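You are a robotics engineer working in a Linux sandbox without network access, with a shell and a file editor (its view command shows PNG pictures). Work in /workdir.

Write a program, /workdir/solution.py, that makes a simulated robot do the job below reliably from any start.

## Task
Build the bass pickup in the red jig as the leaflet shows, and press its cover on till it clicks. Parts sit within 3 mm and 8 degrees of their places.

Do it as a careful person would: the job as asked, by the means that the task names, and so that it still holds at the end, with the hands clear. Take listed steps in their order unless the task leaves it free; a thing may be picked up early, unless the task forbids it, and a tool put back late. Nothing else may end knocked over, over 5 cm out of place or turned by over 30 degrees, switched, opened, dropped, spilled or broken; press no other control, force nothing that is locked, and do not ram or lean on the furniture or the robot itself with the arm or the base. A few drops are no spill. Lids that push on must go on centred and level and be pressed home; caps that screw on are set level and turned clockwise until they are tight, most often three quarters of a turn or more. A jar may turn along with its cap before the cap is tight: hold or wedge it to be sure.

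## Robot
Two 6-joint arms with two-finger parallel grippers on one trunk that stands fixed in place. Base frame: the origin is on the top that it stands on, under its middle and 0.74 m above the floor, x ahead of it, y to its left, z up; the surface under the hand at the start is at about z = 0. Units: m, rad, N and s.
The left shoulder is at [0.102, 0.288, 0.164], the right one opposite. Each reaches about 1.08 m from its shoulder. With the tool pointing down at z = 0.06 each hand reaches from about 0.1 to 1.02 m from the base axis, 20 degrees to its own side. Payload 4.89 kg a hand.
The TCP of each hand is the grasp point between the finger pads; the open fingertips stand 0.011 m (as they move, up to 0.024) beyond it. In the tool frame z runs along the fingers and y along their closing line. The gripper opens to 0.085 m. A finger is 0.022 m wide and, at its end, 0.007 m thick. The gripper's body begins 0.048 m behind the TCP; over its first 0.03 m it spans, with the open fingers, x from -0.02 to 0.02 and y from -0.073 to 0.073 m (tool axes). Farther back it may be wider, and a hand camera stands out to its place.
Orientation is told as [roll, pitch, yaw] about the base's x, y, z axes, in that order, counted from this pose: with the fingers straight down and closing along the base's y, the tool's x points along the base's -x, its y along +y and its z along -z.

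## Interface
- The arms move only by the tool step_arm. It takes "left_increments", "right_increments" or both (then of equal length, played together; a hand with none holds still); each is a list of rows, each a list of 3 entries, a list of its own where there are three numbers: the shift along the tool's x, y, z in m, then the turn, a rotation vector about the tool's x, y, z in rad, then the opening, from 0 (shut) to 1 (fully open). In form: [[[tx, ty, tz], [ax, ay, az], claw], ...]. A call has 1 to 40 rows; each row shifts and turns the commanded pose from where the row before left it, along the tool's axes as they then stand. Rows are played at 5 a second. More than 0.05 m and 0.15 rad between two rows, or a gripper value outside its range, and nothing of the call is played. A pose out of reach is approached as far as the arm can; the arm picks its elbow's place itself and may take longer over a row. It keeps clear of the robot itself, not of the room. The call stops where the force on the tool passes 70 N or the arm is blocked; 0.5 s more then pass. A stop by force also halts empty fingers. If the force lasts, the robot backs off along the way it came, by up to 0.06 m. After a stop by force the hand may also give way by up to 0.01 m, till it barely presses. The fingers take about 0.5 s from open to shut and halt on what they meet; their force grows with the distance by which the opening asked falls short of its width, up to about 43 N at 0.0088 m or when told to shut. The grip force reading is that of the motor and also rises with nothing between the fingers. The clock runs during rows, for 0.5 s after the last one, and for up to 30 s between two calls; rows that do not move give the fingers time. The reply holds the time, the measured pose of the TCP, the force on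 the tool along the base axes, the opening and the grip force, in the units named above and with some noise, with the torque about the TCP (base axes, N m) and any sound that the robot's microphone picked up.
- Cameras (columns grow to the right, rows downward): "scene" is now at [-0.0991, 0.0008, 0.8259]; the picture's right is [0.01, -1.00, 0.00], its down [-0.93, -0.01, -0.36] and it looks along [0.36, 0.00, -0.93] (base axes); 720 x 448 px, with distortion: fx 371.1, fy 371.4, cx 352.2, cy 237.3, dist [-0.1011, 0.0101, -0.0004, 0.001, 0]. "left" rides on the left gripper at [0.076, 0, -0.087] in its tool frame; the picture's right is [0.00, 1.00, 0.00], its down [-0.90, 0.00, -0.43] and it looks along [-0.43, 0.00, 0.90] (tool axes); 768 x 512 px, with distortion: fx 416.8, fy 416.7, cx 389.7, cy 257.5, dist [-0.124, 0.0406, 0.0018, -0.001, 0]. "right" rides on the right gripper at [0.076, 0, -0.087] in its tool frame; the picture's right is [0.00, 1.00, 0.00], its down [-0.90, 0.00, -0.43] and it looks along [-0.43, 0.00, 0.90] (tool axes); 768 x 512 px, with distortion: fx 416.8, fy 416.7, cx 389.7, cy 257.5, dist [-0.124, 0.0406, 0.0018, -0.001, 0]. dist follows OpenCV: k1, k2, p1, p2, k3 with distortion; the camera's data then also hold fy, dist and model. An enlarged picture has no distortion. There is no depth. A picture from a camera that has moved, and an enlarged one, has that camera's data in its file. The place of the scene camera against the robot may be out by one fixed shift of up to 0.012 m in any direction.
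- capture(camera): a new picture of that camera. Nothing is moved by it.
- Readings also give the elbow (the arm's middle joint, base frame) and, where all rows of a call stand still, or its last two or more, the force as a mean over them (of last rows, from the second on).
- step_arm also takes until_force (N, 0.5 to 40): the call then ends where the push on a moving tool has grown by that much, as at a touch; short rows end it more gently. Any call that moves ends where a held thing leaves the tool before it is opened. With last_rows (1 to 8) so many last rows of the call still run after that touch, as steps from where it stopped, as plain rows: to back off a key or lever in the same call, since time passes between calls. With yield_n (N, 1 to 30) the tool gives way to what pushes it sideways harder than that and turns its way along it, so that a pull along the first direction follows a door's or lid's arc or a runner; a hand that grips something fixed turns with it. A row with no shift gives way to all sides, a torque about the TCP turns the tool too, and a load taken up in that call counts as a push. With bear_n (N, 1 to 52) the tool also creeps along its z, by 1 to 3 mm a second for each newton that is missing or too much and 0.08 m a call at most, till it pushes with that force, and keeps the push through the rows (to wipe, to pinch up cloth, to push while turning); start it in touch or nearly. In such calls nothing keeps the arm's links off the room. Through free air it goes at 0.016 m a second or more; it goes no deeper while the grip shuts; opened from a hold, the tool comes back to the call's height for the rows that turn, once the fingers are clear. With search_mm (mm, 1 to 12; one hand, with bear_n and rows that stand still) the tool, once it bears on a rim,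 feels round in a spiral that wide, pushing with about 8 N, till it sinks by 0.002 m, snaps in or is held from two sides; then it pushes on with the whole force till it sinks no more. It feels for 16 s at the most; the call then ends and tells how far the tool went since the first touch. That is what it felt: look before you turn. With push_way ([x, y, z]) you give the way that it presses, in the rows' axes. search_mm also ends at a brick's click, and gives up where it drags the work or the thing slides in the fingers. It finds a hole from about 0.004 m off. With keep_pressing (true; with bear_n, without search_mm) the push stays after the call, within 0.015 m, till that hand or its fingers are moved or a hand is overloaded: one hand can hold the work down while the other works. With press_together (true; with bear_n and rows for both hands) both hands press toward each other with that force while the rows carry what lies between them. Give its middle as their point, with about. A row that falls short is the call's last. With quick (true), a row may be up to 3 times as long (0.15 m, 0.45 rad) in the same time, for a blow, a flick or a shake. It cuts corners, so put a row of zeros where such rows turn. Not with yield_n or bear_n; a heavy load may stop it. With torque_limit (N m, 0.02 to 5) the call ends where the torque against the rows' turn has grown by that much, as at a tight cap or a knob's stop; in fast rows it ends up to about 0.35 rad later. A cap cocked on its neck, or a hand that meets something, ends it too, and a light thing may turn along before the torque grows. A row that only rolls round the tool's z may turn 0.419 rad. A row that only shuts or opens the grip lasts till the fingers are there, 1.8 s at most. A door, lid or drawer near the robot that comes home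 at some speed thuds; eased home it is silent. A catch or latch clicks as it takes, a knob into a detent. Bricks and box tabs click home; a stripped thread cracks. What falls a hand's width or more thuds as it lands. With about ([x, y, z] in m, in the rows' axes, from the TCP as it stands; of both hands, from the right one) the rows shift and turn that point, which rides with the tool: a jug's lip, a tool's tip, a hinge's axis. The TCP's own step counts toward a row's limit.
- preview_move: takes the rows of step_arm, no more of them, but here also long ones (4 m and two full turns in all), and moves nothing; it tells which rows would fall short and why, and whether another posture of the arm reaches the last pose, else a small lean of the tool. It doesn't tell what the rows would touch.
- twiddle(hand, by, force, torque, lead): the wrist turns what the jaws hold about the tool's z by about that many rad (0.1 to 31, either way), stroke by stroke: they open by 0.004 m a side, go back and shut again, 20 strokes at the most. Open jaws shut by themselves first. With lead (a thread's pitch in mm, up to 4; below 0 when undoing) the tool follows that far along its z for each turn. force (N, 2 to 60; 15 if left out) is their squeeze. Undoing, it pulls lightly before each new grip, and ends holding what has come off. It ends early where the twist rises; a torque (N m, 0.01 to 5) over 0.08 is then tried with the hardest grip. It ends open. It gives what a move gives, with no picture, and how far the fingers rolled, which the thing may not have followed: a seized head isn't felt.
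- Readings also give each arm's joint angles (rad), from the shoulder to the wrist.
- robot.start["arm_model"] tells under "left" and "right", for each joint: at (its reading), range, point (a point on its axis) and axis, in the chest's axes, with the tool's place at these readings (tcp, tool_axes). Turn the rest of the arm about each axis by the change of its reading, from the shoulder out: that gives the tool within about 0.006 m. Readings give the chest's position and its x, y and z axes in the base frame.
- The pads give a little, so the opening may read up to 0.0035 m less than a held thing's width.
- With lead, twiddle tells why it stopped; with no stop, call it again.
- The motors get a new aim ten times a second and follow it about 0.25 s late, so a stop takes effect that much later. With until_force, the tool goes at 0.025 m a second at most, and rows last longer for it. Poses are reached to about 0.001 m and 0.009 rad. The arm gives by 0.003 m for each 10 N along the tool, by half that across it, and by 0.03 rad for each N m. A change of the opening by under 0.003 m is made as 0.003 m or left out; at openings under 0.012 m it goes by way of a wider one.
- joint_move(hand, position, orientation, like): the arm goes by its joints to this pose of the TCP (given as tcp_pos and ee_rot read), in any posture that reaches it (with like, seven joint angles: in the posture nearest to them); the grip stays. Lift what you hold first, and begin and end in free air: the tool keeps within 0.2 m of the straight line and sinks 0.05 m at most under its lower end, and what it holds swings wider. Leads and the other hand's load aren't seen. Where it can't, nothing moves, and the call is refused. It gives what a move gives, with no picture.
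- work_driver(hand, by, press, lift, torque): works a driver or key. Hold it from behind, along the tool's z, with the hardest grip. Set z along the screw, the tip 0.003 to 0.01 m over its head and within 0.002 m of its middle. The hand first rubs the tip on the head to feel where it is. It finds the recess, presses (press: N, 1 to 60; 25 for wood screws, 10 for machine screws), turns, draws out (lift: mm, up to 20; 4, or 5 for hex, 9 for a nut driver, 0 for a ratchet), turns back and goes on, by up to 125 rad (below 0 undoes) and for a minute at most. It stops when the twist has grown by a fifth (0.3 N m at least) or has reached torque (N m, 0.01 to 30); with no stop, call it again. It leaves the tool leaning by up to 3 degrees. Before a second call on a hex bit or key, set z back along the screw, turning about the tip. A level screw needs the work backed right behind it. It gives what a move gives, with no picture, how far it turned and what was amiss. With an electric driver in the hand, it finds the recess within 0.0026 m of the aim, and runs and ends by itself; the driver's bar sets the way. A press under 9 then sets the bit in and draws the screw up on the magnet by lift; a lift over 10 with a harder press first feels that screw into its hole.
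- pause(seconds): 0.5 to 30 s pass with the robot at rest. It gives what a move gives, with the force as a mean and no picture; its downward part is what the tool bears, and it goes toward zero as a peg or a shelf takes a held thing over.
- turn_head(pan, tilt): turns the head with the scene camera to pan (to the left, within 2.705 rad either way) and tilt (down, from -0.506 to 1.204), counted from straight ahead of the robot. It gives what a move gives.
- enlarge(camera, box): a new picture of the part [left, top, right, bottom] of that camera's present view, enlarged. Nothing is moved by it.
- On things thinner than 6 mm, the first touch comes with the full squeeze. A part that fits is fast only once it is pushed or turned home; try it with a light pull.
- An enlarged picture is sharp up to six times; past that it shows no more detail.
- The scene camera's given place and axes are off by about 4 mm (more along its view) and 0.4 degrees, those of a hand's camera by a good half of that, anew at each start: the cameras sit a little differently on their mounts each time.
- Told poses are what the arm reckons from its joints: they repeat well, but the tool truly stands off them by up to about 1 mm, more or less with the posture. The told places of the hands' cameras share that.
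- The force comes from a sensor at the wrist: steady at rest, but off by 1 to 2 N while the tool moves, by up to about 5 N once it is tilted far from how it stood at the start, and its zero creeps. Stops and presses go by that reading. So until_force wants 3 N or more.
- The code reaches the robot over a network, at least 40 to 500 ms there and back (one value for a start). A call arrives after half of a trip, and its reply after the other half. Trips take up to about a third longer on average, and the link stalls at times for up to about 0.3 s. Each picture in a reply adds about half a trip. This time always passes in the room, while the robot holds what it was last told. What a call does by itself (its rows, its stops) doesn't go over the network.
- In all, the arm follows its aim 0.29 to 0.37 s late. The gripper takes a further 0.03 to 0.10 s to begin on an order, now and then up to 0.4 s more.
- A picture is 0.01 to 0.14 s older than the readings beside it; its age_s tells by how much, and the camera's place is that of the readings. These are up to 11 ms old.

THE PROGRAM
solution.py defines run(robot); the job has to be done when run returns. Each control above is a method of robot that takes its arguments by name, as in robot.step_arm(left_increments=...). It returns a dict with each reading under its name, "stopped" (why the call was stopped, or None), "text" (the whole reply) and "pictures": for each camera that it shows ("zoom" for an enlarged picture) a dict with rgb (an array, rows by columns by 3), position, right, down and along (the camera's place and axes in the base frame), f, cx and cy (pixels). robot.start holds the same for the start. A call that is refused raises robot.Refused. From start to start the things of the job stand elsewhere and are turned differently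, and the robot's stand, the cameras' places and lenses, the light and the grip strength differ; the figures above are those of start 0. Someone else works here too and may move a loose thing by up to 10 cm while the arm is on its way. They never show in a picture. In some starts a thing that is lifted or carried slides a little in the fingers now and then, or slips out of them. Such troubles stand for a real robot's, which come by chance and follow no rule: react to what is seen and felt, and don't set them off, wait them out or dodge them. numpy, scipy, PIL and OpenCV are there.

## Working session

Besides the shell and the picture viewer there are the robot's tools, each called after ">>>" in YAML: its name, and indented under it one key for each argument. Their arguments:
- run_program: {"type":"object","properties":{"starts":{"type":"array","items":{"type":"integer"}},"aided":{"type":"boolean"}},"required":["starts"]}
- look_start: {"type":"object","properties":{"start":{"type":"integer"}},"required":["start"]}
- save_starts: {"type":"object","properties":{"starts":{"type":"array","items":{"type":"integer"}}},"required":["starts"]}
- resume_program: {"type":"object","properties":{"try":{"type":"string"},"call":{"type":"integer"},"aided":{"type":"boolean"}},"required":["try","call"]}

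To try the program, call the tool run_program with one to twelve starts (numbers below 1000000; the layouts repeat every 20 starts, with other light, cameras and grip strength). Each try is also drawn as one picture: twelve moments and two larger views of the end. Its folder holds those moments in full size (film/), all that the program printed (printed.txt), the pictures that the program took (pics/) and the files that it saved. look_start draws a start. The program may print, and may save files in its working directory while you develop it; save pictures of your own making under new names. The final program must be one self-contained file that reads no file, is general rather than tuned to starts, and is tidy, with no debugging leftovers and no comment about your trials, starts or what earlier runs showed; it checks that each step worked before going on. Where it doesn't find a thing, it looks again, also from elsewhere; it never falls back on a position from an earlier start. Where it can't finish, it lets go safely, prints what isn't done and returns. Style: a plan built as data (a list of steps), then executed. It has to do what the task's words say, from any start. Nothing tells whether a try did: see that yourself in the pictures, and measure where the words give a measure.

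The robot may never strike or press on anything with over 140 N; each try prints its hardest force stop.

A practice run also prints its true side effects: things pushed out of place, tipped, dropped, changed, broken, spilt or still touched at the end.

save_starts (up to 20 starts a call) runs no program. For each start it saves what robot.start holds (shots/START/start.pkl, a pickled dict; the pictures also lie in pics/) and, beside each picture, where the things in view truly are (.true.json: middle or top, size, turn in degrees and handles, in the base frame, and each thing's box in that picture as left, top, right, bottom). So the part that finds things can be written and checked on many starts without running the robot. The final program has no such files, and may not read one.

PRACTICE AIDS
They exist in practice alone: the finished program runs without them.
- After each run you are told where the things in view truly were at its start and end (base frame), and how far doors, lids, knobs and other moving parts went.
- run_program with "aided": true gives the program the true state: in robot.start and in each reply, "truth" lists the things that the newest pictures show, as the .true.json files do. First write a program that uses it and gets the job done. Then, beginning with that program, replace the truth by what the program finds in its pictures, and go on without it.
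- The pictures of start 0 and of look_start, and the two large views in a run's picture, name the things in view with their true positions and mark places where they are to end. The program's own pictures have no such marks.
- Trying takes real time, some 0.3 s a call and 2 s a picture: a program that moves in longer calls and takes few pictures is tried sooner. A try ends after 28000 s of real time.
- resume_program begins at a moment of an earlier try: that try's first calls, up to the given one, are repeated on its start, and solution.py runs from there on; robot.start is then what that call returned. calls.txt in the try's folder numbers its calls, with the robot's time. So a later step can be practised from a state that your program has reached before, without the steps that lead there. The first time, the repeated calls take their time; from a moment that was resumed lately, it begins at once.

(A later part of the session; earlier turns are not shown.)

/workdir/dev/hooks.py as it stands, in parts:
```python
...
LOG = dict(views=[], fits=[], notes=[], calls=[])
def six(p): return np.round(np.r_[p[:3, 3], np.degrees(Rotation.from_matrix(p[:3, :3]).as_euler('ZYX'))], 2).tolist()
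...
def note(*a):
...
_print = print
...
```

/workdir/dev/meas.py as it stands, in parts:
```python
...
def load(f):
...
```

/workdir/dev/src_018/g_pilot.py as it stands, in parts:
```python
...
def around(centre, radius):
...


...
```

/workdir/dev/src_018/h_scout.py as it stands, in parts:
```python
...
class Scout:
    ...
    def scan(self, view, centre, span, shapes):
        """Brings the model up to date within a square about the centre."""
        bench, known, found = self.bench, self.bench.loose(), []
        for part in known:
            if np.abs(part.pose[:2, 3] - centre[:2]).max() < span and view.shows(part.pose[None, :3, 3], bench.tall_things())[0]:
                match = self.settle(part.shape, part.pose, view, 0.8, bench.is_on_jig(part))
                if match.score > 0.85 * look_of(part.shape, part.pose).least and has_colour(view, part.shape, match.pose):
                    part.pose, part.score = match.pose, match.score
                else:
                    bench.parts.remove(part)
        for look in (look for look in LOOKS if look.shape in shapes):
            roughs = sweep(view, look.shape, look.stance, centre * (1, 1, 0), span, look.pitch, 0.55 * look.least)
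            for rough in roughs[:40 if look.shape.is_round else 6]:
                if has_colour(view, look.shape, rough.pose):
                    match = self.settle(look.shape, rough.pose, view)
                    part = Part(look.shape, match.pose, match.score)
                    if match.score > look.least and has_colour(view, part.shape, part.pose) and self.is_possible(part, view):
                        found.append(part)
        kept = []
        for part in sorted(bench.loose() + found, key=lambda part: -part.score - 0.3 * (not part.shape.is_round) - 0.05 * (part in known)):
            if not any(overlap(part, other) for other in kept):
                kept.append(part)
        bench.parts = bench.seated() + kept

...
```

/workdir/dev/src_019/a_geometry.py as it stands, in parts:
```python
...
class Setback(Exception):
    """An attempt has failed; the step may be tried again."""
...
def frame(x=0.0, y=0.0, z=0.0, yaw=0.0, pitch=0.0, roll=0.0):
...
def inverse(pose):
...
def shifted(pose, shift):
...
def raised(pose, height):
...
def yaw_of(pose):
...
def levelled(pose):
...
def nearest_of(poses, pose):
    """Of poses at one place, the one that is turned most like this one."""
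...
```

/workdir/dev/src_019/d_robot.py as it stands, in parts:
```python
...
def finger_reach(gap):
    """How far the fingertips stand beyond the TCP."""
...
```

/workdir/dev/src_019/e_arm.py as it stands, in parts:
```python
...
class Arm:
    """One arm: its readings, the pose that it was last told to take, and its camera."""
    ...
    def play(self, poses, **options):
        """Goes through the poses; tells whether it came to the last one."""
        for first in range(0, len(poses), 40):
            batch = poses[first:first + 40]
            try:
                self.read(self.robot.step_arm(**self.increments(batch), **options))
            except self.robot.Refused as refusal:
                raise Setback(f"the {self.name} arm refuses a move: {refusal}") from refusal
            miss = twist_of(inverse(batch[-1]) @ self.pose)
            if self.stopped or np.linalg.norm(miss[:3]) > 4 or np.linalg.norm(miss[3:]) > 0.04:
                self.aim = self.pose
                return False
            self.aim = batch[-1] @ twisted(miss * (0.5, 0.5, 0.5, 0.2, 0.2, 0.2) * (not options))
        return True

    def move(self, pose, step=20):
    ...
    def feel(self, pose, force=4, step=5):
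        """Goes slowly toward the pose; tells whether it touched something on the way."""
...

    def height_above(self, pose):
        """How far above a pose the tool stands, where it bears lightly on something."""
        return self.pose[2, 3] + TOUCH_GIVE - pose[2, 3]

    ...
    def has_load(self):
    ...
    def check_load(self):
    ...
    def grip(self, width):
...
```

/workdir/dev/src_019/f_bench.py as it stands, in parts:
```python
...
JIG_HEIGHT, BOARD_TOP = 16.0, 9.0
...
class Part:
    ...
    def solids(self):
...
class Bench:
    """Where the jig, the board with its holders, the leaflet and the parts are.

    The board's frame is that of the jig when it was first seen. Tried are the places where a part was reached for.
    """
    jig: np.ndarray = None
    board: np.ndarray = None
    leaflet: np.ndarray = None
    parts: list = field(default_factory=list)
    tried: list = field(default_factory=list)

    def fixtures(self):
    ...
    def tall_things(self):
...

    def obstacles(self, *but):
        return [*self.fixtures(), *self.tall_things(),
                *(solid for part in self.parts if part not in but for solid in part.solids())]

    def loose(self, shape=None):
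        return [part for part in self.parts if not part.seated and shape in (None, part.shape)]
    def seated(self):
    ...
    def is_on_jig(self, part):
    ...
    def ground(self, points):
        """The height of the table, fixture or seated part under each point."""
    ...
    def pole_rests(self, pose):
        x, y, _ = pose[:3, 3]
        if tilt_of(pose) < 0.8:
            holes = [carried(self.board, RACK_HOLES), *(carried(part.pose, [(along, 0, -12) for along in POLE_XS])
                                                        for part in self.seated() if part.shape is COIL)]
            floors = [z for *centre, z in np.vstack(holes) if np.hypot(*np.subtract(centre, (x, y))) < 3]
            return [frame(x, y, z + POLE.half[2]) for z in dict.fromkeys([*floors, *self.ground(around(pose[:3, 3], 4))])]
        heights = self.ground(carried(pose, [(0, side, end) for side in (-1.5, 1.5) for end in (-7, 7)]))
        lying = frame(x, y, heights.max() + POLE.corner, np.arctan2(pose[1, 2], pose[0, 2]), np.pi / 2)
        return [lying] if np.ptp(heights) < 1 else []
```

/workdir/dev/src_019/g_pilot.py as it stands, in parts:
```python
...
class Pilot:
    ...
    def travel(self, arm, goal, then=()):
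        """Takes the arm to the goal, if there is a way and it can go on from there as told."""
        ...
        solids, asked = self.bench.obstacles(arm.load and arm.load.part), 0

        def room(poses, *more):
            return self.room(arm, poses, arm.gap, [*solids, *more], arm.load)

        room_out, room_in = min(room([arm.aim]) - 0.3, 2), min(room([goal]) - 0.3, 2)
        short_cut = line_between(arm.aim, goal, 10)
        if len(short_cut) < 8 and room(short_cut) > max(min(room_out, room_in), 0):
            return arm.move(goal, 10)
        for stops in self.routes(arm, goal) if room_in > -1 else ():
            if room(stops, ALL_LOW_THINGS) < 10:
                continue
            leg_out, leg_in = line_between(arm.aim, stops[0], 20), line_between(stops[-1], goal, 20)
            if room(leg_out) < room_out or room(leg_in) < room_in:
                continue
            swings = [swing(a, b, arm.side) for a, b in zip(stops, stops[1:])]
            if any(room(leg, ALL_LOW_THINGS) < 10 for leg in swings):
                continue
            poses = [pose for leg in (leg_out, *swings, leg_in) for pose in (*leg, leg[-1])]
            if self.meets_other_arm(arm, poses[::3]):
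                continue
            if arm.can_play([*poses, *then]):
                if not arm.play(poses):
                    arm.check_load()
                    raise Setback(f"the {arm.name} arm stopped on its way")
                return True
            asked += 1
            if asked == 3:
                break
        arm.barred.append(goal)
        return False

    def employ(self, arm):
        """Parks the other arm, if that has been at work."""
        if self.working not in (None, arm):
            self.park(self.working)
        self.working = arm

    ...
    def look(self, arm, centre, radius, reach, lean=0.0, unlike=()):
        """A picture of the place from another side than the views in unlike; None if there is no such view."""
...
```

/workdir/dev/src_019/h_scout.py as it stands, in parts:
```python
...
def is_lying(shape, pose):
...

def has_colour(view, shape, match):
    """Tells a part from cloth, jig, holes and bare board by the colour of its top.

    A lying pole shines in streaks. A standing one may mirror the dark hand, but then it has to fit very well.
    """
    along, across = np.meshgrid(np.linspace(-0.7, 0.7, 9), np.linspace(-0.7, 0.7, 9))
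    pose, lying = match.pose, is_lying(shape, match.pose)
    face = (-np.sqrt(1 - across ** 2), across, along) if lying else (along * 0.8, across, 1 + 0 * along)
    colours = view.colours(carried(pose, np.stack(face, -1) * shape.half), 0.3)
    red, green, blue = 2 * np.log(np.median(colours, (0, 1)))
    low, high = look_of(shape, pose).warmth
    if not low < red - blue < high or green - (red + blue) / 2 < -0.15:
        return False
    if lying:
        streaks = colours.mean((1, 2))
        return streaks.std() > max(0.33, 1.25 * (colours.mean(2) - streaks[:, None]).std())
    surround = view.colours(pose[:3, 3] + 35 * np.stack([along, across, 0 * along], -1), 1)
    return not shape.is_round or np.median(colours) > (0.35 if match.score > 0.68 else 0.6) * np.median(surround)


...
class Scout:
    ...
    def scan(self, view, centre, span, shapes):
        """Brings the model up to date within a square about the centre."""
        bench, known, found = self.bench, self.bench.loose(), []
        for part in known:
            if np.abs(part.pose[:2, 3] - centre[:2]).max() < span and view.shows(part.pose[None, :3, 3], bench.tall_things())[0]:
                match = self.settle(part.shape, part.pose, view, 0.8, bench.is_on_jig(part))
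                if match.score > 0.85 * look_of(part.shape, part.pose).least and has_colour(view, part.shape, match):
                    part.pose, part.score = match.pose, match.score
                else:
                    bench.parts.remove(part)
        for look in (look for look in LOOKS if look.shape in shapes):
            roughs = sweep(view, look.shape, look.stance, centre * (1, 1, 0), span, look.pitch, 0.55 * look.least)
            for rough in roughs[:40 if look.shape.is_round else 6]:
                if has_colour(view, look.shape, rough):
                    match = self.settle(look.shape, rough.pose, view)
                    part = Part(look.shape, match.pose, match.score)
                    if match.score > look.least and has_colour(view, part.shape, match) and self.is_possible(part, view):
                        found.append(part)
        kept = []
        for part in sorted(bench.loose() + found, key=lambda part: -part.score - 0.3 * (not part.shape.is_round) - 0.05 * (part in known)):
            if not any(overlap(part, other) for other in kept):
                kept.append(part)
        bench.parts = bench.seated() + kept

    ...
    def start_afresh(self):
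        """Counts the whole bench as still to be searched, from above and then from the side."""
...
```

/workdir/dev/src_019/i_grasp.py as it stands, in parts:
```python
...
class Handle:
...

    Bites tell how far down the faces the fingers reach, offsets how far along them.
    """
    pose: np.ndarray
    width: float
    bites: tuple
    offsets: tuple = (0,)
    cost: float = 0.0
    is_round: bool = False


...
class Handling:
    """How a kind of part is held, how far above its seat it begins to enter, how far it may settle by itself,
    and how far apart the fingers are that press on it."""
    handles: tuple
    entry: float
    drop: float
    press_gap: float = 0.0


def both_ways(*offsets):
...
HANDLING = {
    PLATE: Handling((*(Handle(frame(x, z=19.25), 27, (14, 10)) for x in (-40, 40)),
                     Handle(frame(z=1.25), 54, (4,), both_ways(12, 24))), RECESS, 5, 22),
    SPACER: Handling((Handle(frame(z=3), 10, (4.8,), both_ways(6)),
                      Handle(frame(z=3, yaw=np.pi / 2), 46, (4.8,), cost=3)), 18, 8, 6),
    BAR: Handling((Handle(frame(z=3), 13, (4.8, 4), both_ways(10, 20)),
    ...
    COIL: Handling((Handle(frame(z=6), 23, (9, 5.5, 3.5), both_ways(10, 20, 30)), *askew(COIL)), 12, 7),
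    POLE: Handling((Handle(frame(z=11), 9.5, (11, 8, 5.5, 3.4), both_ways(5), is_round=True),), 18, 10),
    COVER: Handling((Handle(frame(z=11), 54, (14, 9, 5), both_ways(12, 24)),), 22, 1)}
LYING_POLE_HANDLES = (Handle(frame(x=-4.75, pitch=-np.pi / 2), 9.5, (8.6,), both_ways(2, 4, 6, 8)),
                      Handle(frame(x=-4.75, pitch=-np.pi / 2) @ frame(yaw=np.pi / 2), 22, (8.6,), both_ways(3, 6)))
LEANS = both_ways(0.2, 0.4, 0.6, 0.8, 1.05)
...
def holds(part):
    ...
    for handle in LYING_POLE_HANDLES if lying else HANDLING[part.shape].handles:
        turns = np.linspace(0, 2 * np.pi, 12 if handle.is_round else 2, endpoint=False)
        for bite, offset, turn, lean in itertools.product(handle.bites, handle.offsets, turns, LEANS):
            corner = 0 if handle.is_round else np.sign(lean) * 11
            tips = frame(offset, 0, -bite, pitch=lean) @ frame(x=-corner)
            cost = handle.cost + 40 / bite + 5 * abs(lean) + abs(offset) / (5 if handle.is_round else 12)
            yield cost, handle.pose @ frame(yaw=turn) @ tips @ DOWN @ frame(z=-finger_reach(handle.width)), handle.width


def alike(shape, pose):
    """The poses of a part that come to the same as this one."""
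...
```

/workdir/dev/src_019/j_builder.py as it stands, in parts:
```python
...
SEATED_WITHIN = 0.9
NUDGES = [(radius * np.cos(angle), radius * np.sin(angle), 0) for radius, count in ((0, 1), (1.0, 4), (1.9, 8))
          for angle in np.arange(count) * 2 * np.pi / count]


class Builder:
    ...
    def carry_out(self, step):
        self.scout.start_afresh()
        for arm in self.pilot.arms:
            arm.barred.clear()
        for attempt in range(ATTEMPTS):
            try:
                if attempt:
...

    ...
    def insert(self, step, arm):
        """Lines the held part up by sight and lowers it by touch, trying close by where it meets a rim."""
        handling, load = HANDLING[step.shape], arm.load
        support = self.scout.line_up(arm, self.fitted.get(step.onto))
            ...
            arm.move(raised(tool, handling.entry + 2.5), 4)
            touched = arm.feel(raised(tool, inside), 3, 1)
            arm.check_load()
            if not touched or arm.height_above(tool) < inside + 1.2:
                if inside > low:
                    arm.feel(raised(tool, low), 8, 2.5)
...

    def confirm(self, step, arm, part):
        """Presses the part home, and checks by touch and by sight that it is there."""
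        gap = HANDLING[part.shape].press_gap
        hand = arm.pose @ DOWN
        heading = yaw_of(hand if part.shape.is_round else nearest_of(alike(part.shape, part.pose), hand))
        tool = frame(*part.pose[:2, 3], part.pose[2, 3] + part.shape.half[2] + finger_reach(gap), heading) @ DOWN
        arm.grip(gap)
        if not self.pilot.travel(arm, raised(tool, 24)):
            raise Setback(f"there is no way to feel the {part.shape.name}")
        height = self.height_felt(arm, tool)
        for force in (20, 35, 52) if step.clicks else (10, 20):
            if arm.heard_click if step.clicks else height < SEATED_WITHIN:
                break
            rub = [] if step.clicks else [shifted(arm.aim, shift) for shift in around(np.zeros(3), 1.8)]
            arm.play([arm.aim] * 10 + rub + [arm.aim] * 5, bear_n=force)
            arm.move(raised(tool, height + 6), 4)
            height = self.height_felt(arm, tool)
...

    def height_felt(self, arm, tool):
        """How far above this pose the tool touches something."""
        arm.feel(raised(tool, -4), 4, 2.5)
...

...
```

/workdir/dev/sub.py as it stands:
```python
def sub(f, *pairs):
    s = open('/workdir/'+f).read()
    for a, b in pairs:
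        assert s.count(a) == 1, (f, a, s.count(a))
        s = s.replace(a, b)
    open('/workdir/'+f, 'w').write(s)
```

View /workdir/dev/m.png

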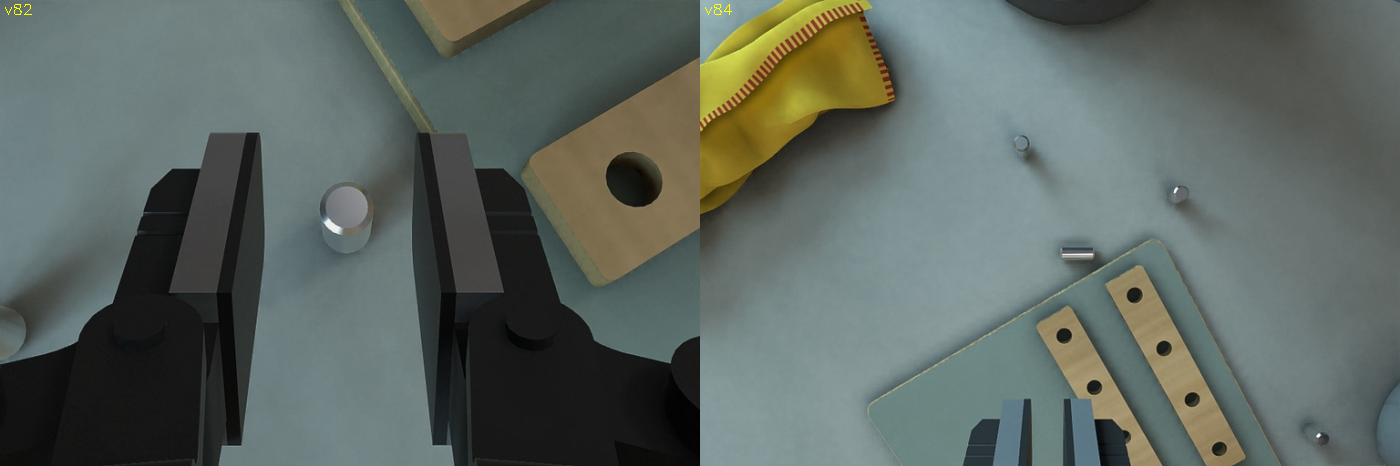

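```bash
cd /workdir && PYTHONPATH=dev python3 - <<'E'
from sub import sub
sub('src/e_arm.py',
('''            if self.stopped or np.linalg.norm(miss[:3]) > 4 or np.linalg.norm(miss[3:]) > 0.04:
''','''            if self.stopped or "bear_n" in options or np.linalg.norm(miss[:3]) > 4 or np.linalg.norm(miss[3:]) > 0.04:
'''),
('''    def height_above(self, pose):
''','''    def bear_down(self, force, radius):
        """Pushes straight down, while it goes once round a small circle and twists to and fro."""
        centre = frame(*self.aim[:3, 3])
        circle = [centre @ frame(x, y, 0, 0.01 * (x * x - y * y) / max(radius, 1)) @ inverse(centre) @ self.aim
                  for x, y, _ in around(np.zeros(3), radius)]
        self.play([self.aim] * 5 + circle + [self.aim] * 5, bear_n=force, push_way=(-self.aim[2, :3]).tolist())

    def height_above(self, pose):
'''))
sub('src/f_bench.py',
('''            return [frame(x, y, z + POLE.half[2]) for z in dict.fromkeys([*floors, *self.ground(around(pose[:3, 3], 4))])]
''','''            floors += [*self.ground(pose[None, :3, 3]), *(z for z in self.ground(around(pose[:3, 3], 4)) if z <= BOARD_TOP)]
            return [frame(x, y, z + POLE.half[2]) for z in dict.fromkeys(np.round(floors, 1))]
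'''),
('''    def obstacles(self, *but):
        return [*self.fixtures(), *self.tall_things(),
                *(solid for part in self.parts if part not in but for solid in part.solids())]
''','''    def obstacles(self, *but):
        """All that is in the way; a faint find among the many edges on the jig does not count."""
        parts = self.seated() + [part for part in self.loose() if part.score > 0.55 or not self.is_on_jig(part)]
        return [*self.fixtures(), *self.tall_things(), *(solid for part in parts if part not in but for solid in part.solids())]
'''),
("Tried are the places where a part was reached for.","Tried are the places reached for in the present step."))
sub('src/g_pilot.py',
('''            return arm.move(goal, 10)
''','''            return self.follow(arm, [*short_cut, goal])
'''),
('''                if not arm.play(poses):
                    arm.check_load()
                    raise Setback(f"the {arm.name} arm stopped on its way")
                return True
''','''                return self.follow(arm, poses)
'''),
('''    def employ(self, arm):
''','''    def follow(self, arm, poses):
        if not arm.play(poses):
            arm.check_load()
            raise Setback(f"the {arm.name} arm stopped on its way")
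        return True

    def employ(self, arm):
'''))
sub('src/h_scout.py',
('''def has_colour(view, shape, match):
    """Tells a part from cloth, jig, holes and bare board by the colour of its top.

    A lying pole shines in streaks. A standing one may mirror the dark hand, but then it has to fit very well.
    """
    along, across = np.meshgrid(np.linspace(-0.7, 0.7, 9), np.linspace(-0.7, 0.7, 9))
    pose, lying = match.pose, is_lying(shape, match.pose)
''','''def has_colour(view, shape, pose, known=False):
    """Tells a part from cloth, jig, holes and bare board by the colour of its top.

    A lying pole shines in streaks. A standing one is brighter than a hole, unless it mirrors the hand that has come for it.
    """
    along, across = np.meshgrid(np.linspace(-0.7, 0.7, 9), np.linspace(-0.7, 0.7, 9))
    lying = is_lying(shape, pose)
'''),
('''    return not shape.is_round or np.median(colours) > (0.35 if match.score > 0.68 else 0.6) * np.median(surround)
''','''    return known or not shape.is_round or np.median(colours) > 0.6 * np.median(surround)
'''),
('has_colour(view, part.shape, match):','has_colour(view, part.shape, match.pose, True):'),
('if has_colour(view, look.shape, rough):','if has_colour(view, look.shape, rough.pose):'),
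('has_colour(view, part.shape, match) and','has_colour(view, part.shape, part.pose) and'))
sub('src/i_grasp.py',
('''    Bites tell how far down the faces the fingers reach, offsets how far along them.
''','''    Bites tell how far down the faces the fingers reach, offsets how far along them. On a narrow handle
    the bite counts at its middle, elsewhere at the fingers' lowest corner.
'''),
('''    is_round: bool = False
''','''    narrow: bool = False
    turns: int = 2
'''),
('''    and how far apart the fingers are that press on it."""
''','''    and where and how far apart the fingers are that press on it."""
'''),
('''    press_gap: float = 0.0
''','''    press_gap: float = 0.0
    press_at: np.ndarray = field(default_factory=frame)
'''),
('''cost=3)), 18, 8, 6),''','''cost=3)), 18, 8, 10, frame(12, yaw=np.pi / 2)),'''),
('''both_ways(5), is_round=True),)''','''both_ways(5), narrow=True, turns=12),)'''),
('''22, (8.6,), both_ways(3, 6)))''','''22, (8.6, 7, 6), both_ways(4, 8), narrow=True))'''),
('''        turns = np.linspace(0, 2 * np.pi, 12 if handle.is_round else 2, endpoint=False)
''','''        turns = np.linspace(0, 2 * np.pi, handle.turns, endpoint=False)
'''),
('''            corner = 0 if handle.is_round else np.sign(lean) * 11
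            tips = frame(offset, 0, -bite, pitch=lean) @ frame(x=-corner)
            cost = handle.cost + 40 / bite + 5 * abs(lean) + abs(offset) / (5 if handle.is_round else 12)
''','''            along_face, along_tips = (0, offset) if handle.narrow else (offset, -11 * np.sign(lean))
            tips = frame(along_face, 0, -bite, pitch=lean) @ frame(along_tips)
            cost = handle.cost + 40 / bite + 5 * abs(lean) + abs(offset) / (5 if handle.narrow else 12)
'''))
sub('src/j_builder.py',
('''NUDGES = [(radius * np.cos(angle), radius * np.sin(angle), 0) for radius, count in ((0, 1), (1.0, 4), (1.9, 8))
          for angle in np.arange(count) * 2 * np.pi / count]
''','''NUDGES = [np.zeros(3), *around(np.zeros(3), 1.2)[::2], *around(np.zeros(3), 2.2)[1::2]]
'''),
('''        self.scout.start_afresh()
        for arm in self.pilot.arms:
''','''        self.scout.start_afresh()
        self.bench.tried.clear()
        for arm in self.pilot.arms:
'''),
('''        """Lines the held part up by sight and lowers it by touch, trying close by where it meets a rim."""
''','''        """Lines the held part up by sight and lowers it by touch; where it meets a rim, it is eased in or tried close by."""
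'''),
('''            touched = arm.feel(raised(tool, inside), 3, 1)
            arm.check_load()
            if not touched or arm.height_above(tool) < inside + 1.2:
''','''            held_up = arm.feel(raised(tool, inside), 3, 1) and arm.height_above(tool) > inside + 1.2
            if held_up and arm.has_load():
                arm.bear_down(4, 1.0)
            arm.check_load()
            if not held_up or arm.height_above(tool) < inside + 1.2:
'''),
('''        gap = HANDLING[part.shape].press_gap
        hand = arm.pose @ DOWN
        heading = yaw_of(hand if part.shape.is_round else nearest_of(alike(part.shape, part.pose), hand))
        tool = frame(*part.pose[:2, 3], part.pose[2, 3] + part.shape.half[2] + finger_reach(gap), heading) @ DOWN
        arm.grip(gap)
        if not self.pilot.travel(arm, raised(tool, 24)):
            raise Setback(f"there is no way to feel the {part.shape.name}")
        height = self.height_felt(arm, tool)
''','''        tool = self.reach_over(arm, part)
        height = self.height_felt(arm, tool)
'''),
('''            rub = [] if step.clicks else [shifted(arm.aim, shift) for shift in around(np.zeros(3), 1.8)]
            arm.play([arm.aim] * 10 + rub + [arm.aim] * 5, bear_n=force)
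''','''            arm.bear_down(force, 0 if step.clicks else 1.5)
'''),
('''    def height_felt(self, arm, tool):
''','''    def reach_over(self, arm, part):
        """Brings the fingers above the part, ready to press; gives the pose in which they should touch it."""
        handling = HANDLING[part.shape]
        touch = raised(handling.press_at, part.shape.half[2] + finger_reach(handling.press_gap)) @ DOWN
        tools = [pose @ touch for pose in alike(part.shape, levelled(part.pose)) if pose[2, 2] > 0]
        arm.grip(handling.press_gap)
        for tool in sorted(tools, key=lambda tool: -tool[:3, 0] @ arm.pose[:3, 0]):
            if self.pilot.travel(arm, raised(tool, 24)):
                return tool
        raise Setback(f"there is no way to feel the {part.shape.name}")

    def height_felt(self, arm, tool):
'''))
E
export OMP_NUM_THREADS=1 OPENBLAS_NUM_THREADS=1; timeout 560 python3 dev/t_plan.py 2>&1 | grep -v -i "gimbal\|def six" | cut -c1-420
```

```text
t0: base(l w27+12 t0 o40 h0.0) spac(l w10+12 t34 o9 h0.0) spac(l w10+12 t34 o9 h0.0) coilS(r w23+5 t32 o21 h0.0) pole(r w10+12 t0 o5 h7.5) pole(r w10+12 t11 o0 h10) pole(r w10+12 t23 o5 h10) poleS(l w10+5 t46 o4 h1.0) 34s
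21: base(l w27+12 t0 o40 h0.0) spac(l w10+12 t0 o0 h0.0) spac(l w10+12 t0 o0 h0.0) alni(l w13+12 t0 o0 h0.0) coil(r w23+12 t0 o0 h0.0) coil(r w23+12 t0 o0 h6.0) pole(r w10+12 t0 o0 h7.5) pole(r w10+12 t0 o0 h7.5) pole(r w10+12 t0 o0 h7.5) pole(r w10+12 t0 o0 h7.5) pole(r w10+12 t11 o0 h10) pole(r w10+12 t0 o0 h7.5) pole(r w10+12 t11 o0 h10) pole(r w10+12 t0 o0 h7.5) cove(l w54+12 t0 o0 h0.0) 23s
22: base(l w27+12 t0 o40 h0.0) pole(r w10+12 t11 o0 h10) pole(r w10+12 t11 o0 h10) 22s
23: base(l w27+12 t0 o40 h0.0) pole(r w10+12 t11 o0 h7.0) pole(r w10+12 t11 o0 h7.0) poleS(r w10+12 t46 o4 h0.0) poleS(r w10+12 t46 o4 h0.0) 34s
24: base(l w27+12 t0 o40 h0.0) coilS(r w23+12 t17 o0 h0.0) pole(r w10+12 t11 o0 h10) pole(r w10+12 t23 o5 h10) poleS(r w10+12 t11 o2 h0.0) poleS(r w10+12 t34 o2 h0.0) 38s
25: base(l w27+12 t0 o40 h0.0) coil(r w23+12 t0 o20 h6.0) pole(r w10+12 t11 o0 h10) [no cove] 23s
26: base(l w27+12 t0 o40 h0.0) [no pole] 18s
27: base(l w27+12 t0 o40 h0.0) spac(l w10+12 t46 o8 h0.0) spac(l w10+12 t60 o5 h0.0) alni(l w13+12 t0 o10 h0.0) coilS(r w23+12 t11 o10 h0.0) pole(r w10+12 t11 o0 h10) pole(r w10+12 t11 o0 h10) pole(l w10+12 t23 o0 h9.0) poleS(r w10+12 t11 o2 h0.0) poleS(r w10+12 t34 o2 h0.0) 46s
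28: base(l w27+12 t0 o40 h0.0) coilS(r w23+12 t10 o0 h0.0) pole(r w10+12 t11 o0 h10) pole(r w10+12 t11 o0 h7.0) pole(r w10+12 t23 o5 h10) 31s
29: base(l w27+12 t0 o40 h0.0) 20s
30: baseS(l w27+12 t9 o40 h0.0) base(l w27+12 t0 o40 h0.0) coil(r w23+4 t0 o10 h0.0) pole(r w10+12 t11 o0 h10) pole(r w10+12 t11 o0 h10) 25s
31: base(l w27+12 t0 o40 h0.0) spac(l w10+12 t23 o4 h0.0) coil(r w23+12 t0 o10 h6.0) pole(r w10+12 t11 o0 h7.0) pole(r w10+12 t11 o0 h10) pole(r w10+12 t23 o5 h10) pole(r w10+12 t11 o0 h10) 28s
33: base(l w27+12 t0 o40 h0.0) spac(l w10+12 t11 o11 h0.0) spac(l w10+12 t46 o8 h0.0) coilS(l w26+8 t8 o9 h0.0) pole(r w10+12 t11 o0 h10) pole(r w10+12 t23 o5 h10) pole(r w10+12 t23 o5 h10) pole(r w10+12 t11 o0 h10) pole(r w10+12 t11 o0 h10) [no pole] 43s
35: base(r w27+12 t0 o40 h0.0) pole(r w10+12 t11 o5 h7.0) pole(r w10+12 t11 o0 h10) pole(r w10+12 t11 o0 h10) poleS(r w10+12 t34 o2 h0.0) 31s
36: base(l w27+12 t0 o40 h0.0) coil(r w23+5 t0 o10 h0.0) poleS(r w10+12 t46 o4 h1.0) [no cove] 26s
38: base(l w27+12 t0 o40 h0.0) pole(r w10+12 t11 o0 h10) pole(r w10+12 t0 o5 h7.5) pole(r w10+12 t23 o5 h10) 27s
39: base(l w27+12 t0 o40 h0.0) coilS(r w23+12 t8 o0 h0.0) pole(r w10+12 t23 o5 h10) pole(r w10+12 t11 o0 h10) pole(r w10+12 t11 o0 h10) pole(r w10+12 t11 o0 h10) 31s
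```

```bash
cd /workdir && PYTHONPATH=dev python3 - <<'E'
from sub import sub
sub('src/e_arm.py',
('''        circle = [centre @ frame(x, y, 0, 0.01 * (x * x - y * y) / max(radius, 1)) @ inverse(centre) @ self.aim
                  for x, y, _ in around(np.zeros(3), radius)]
''','''        circle = [centre @ frame(*shift, yaw=0.01 * radius * twist) @ inverse(centre) @ self.aim
                  for shift, twist in zip(around(np.zeros(3), radius), itertools.cycle((1, 0, -1, 0)))]
'''))
E
cat > dev/drops.py <<'E'
# ---- practice only: lets go of a carried part now and then, to exercise the recovery
DROP_P = 0.25
_dice = {}
_play = Arm.play
def _faulty_play(self, poses, **options):
    if 'r' not in _dice: _dice['r'] = np.random.default_rng(int(np.asarray(self.optics['rgb'], np.int64).sum()) % 100000)
    r = _dice['r']
    if self.load is not None and self.has_load() and not options and LOG.get('tag') in ('take', 'fetch', 'set_down') and len(poses) > 4 and not getattr(self.load, 'safe', False):
        p = DROP_P * (0.3 if LOG.get('tag') == 'take' else 0.7 if len(poses) > 7 else 0) * (1.0 if self.load.part.shape is POLE else 1.5)
        if r.random() < p:
            k = len(poses) - 1 if LOG.get('tag') == 'take' else int(r.integers(2, len(poses)))
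            if _play(self, poses[:k]):
                w = self.width; note('INJECT drop', self.load.part.shape.name, six(self.pose @ self.load.pose))
                self.width = self.load.width + 5; _play(self, poses[k:k + 1]); self.width = w; _play(self, [self.aim] * 2)
            self.aim = self.pose
            return False
    return _play(self, poses, **options)
Arm.play = _faulty_play
E
cat >> dev/hooks.py <<'E'
import warnings; warnings.simplefilter('ignore')
_said = []
def print(*a):
    note('PRINT', *a); _said.append(' '.join(map(str, a)))
    if _said[-1].startswith(('Giving', 'Not done', 'The pickup')): _print(len(_said) - 1, 'setbacks;', _said[-1][:70])
E
python3 dev/build.py hooks drops
```

```text
1796 lines
```

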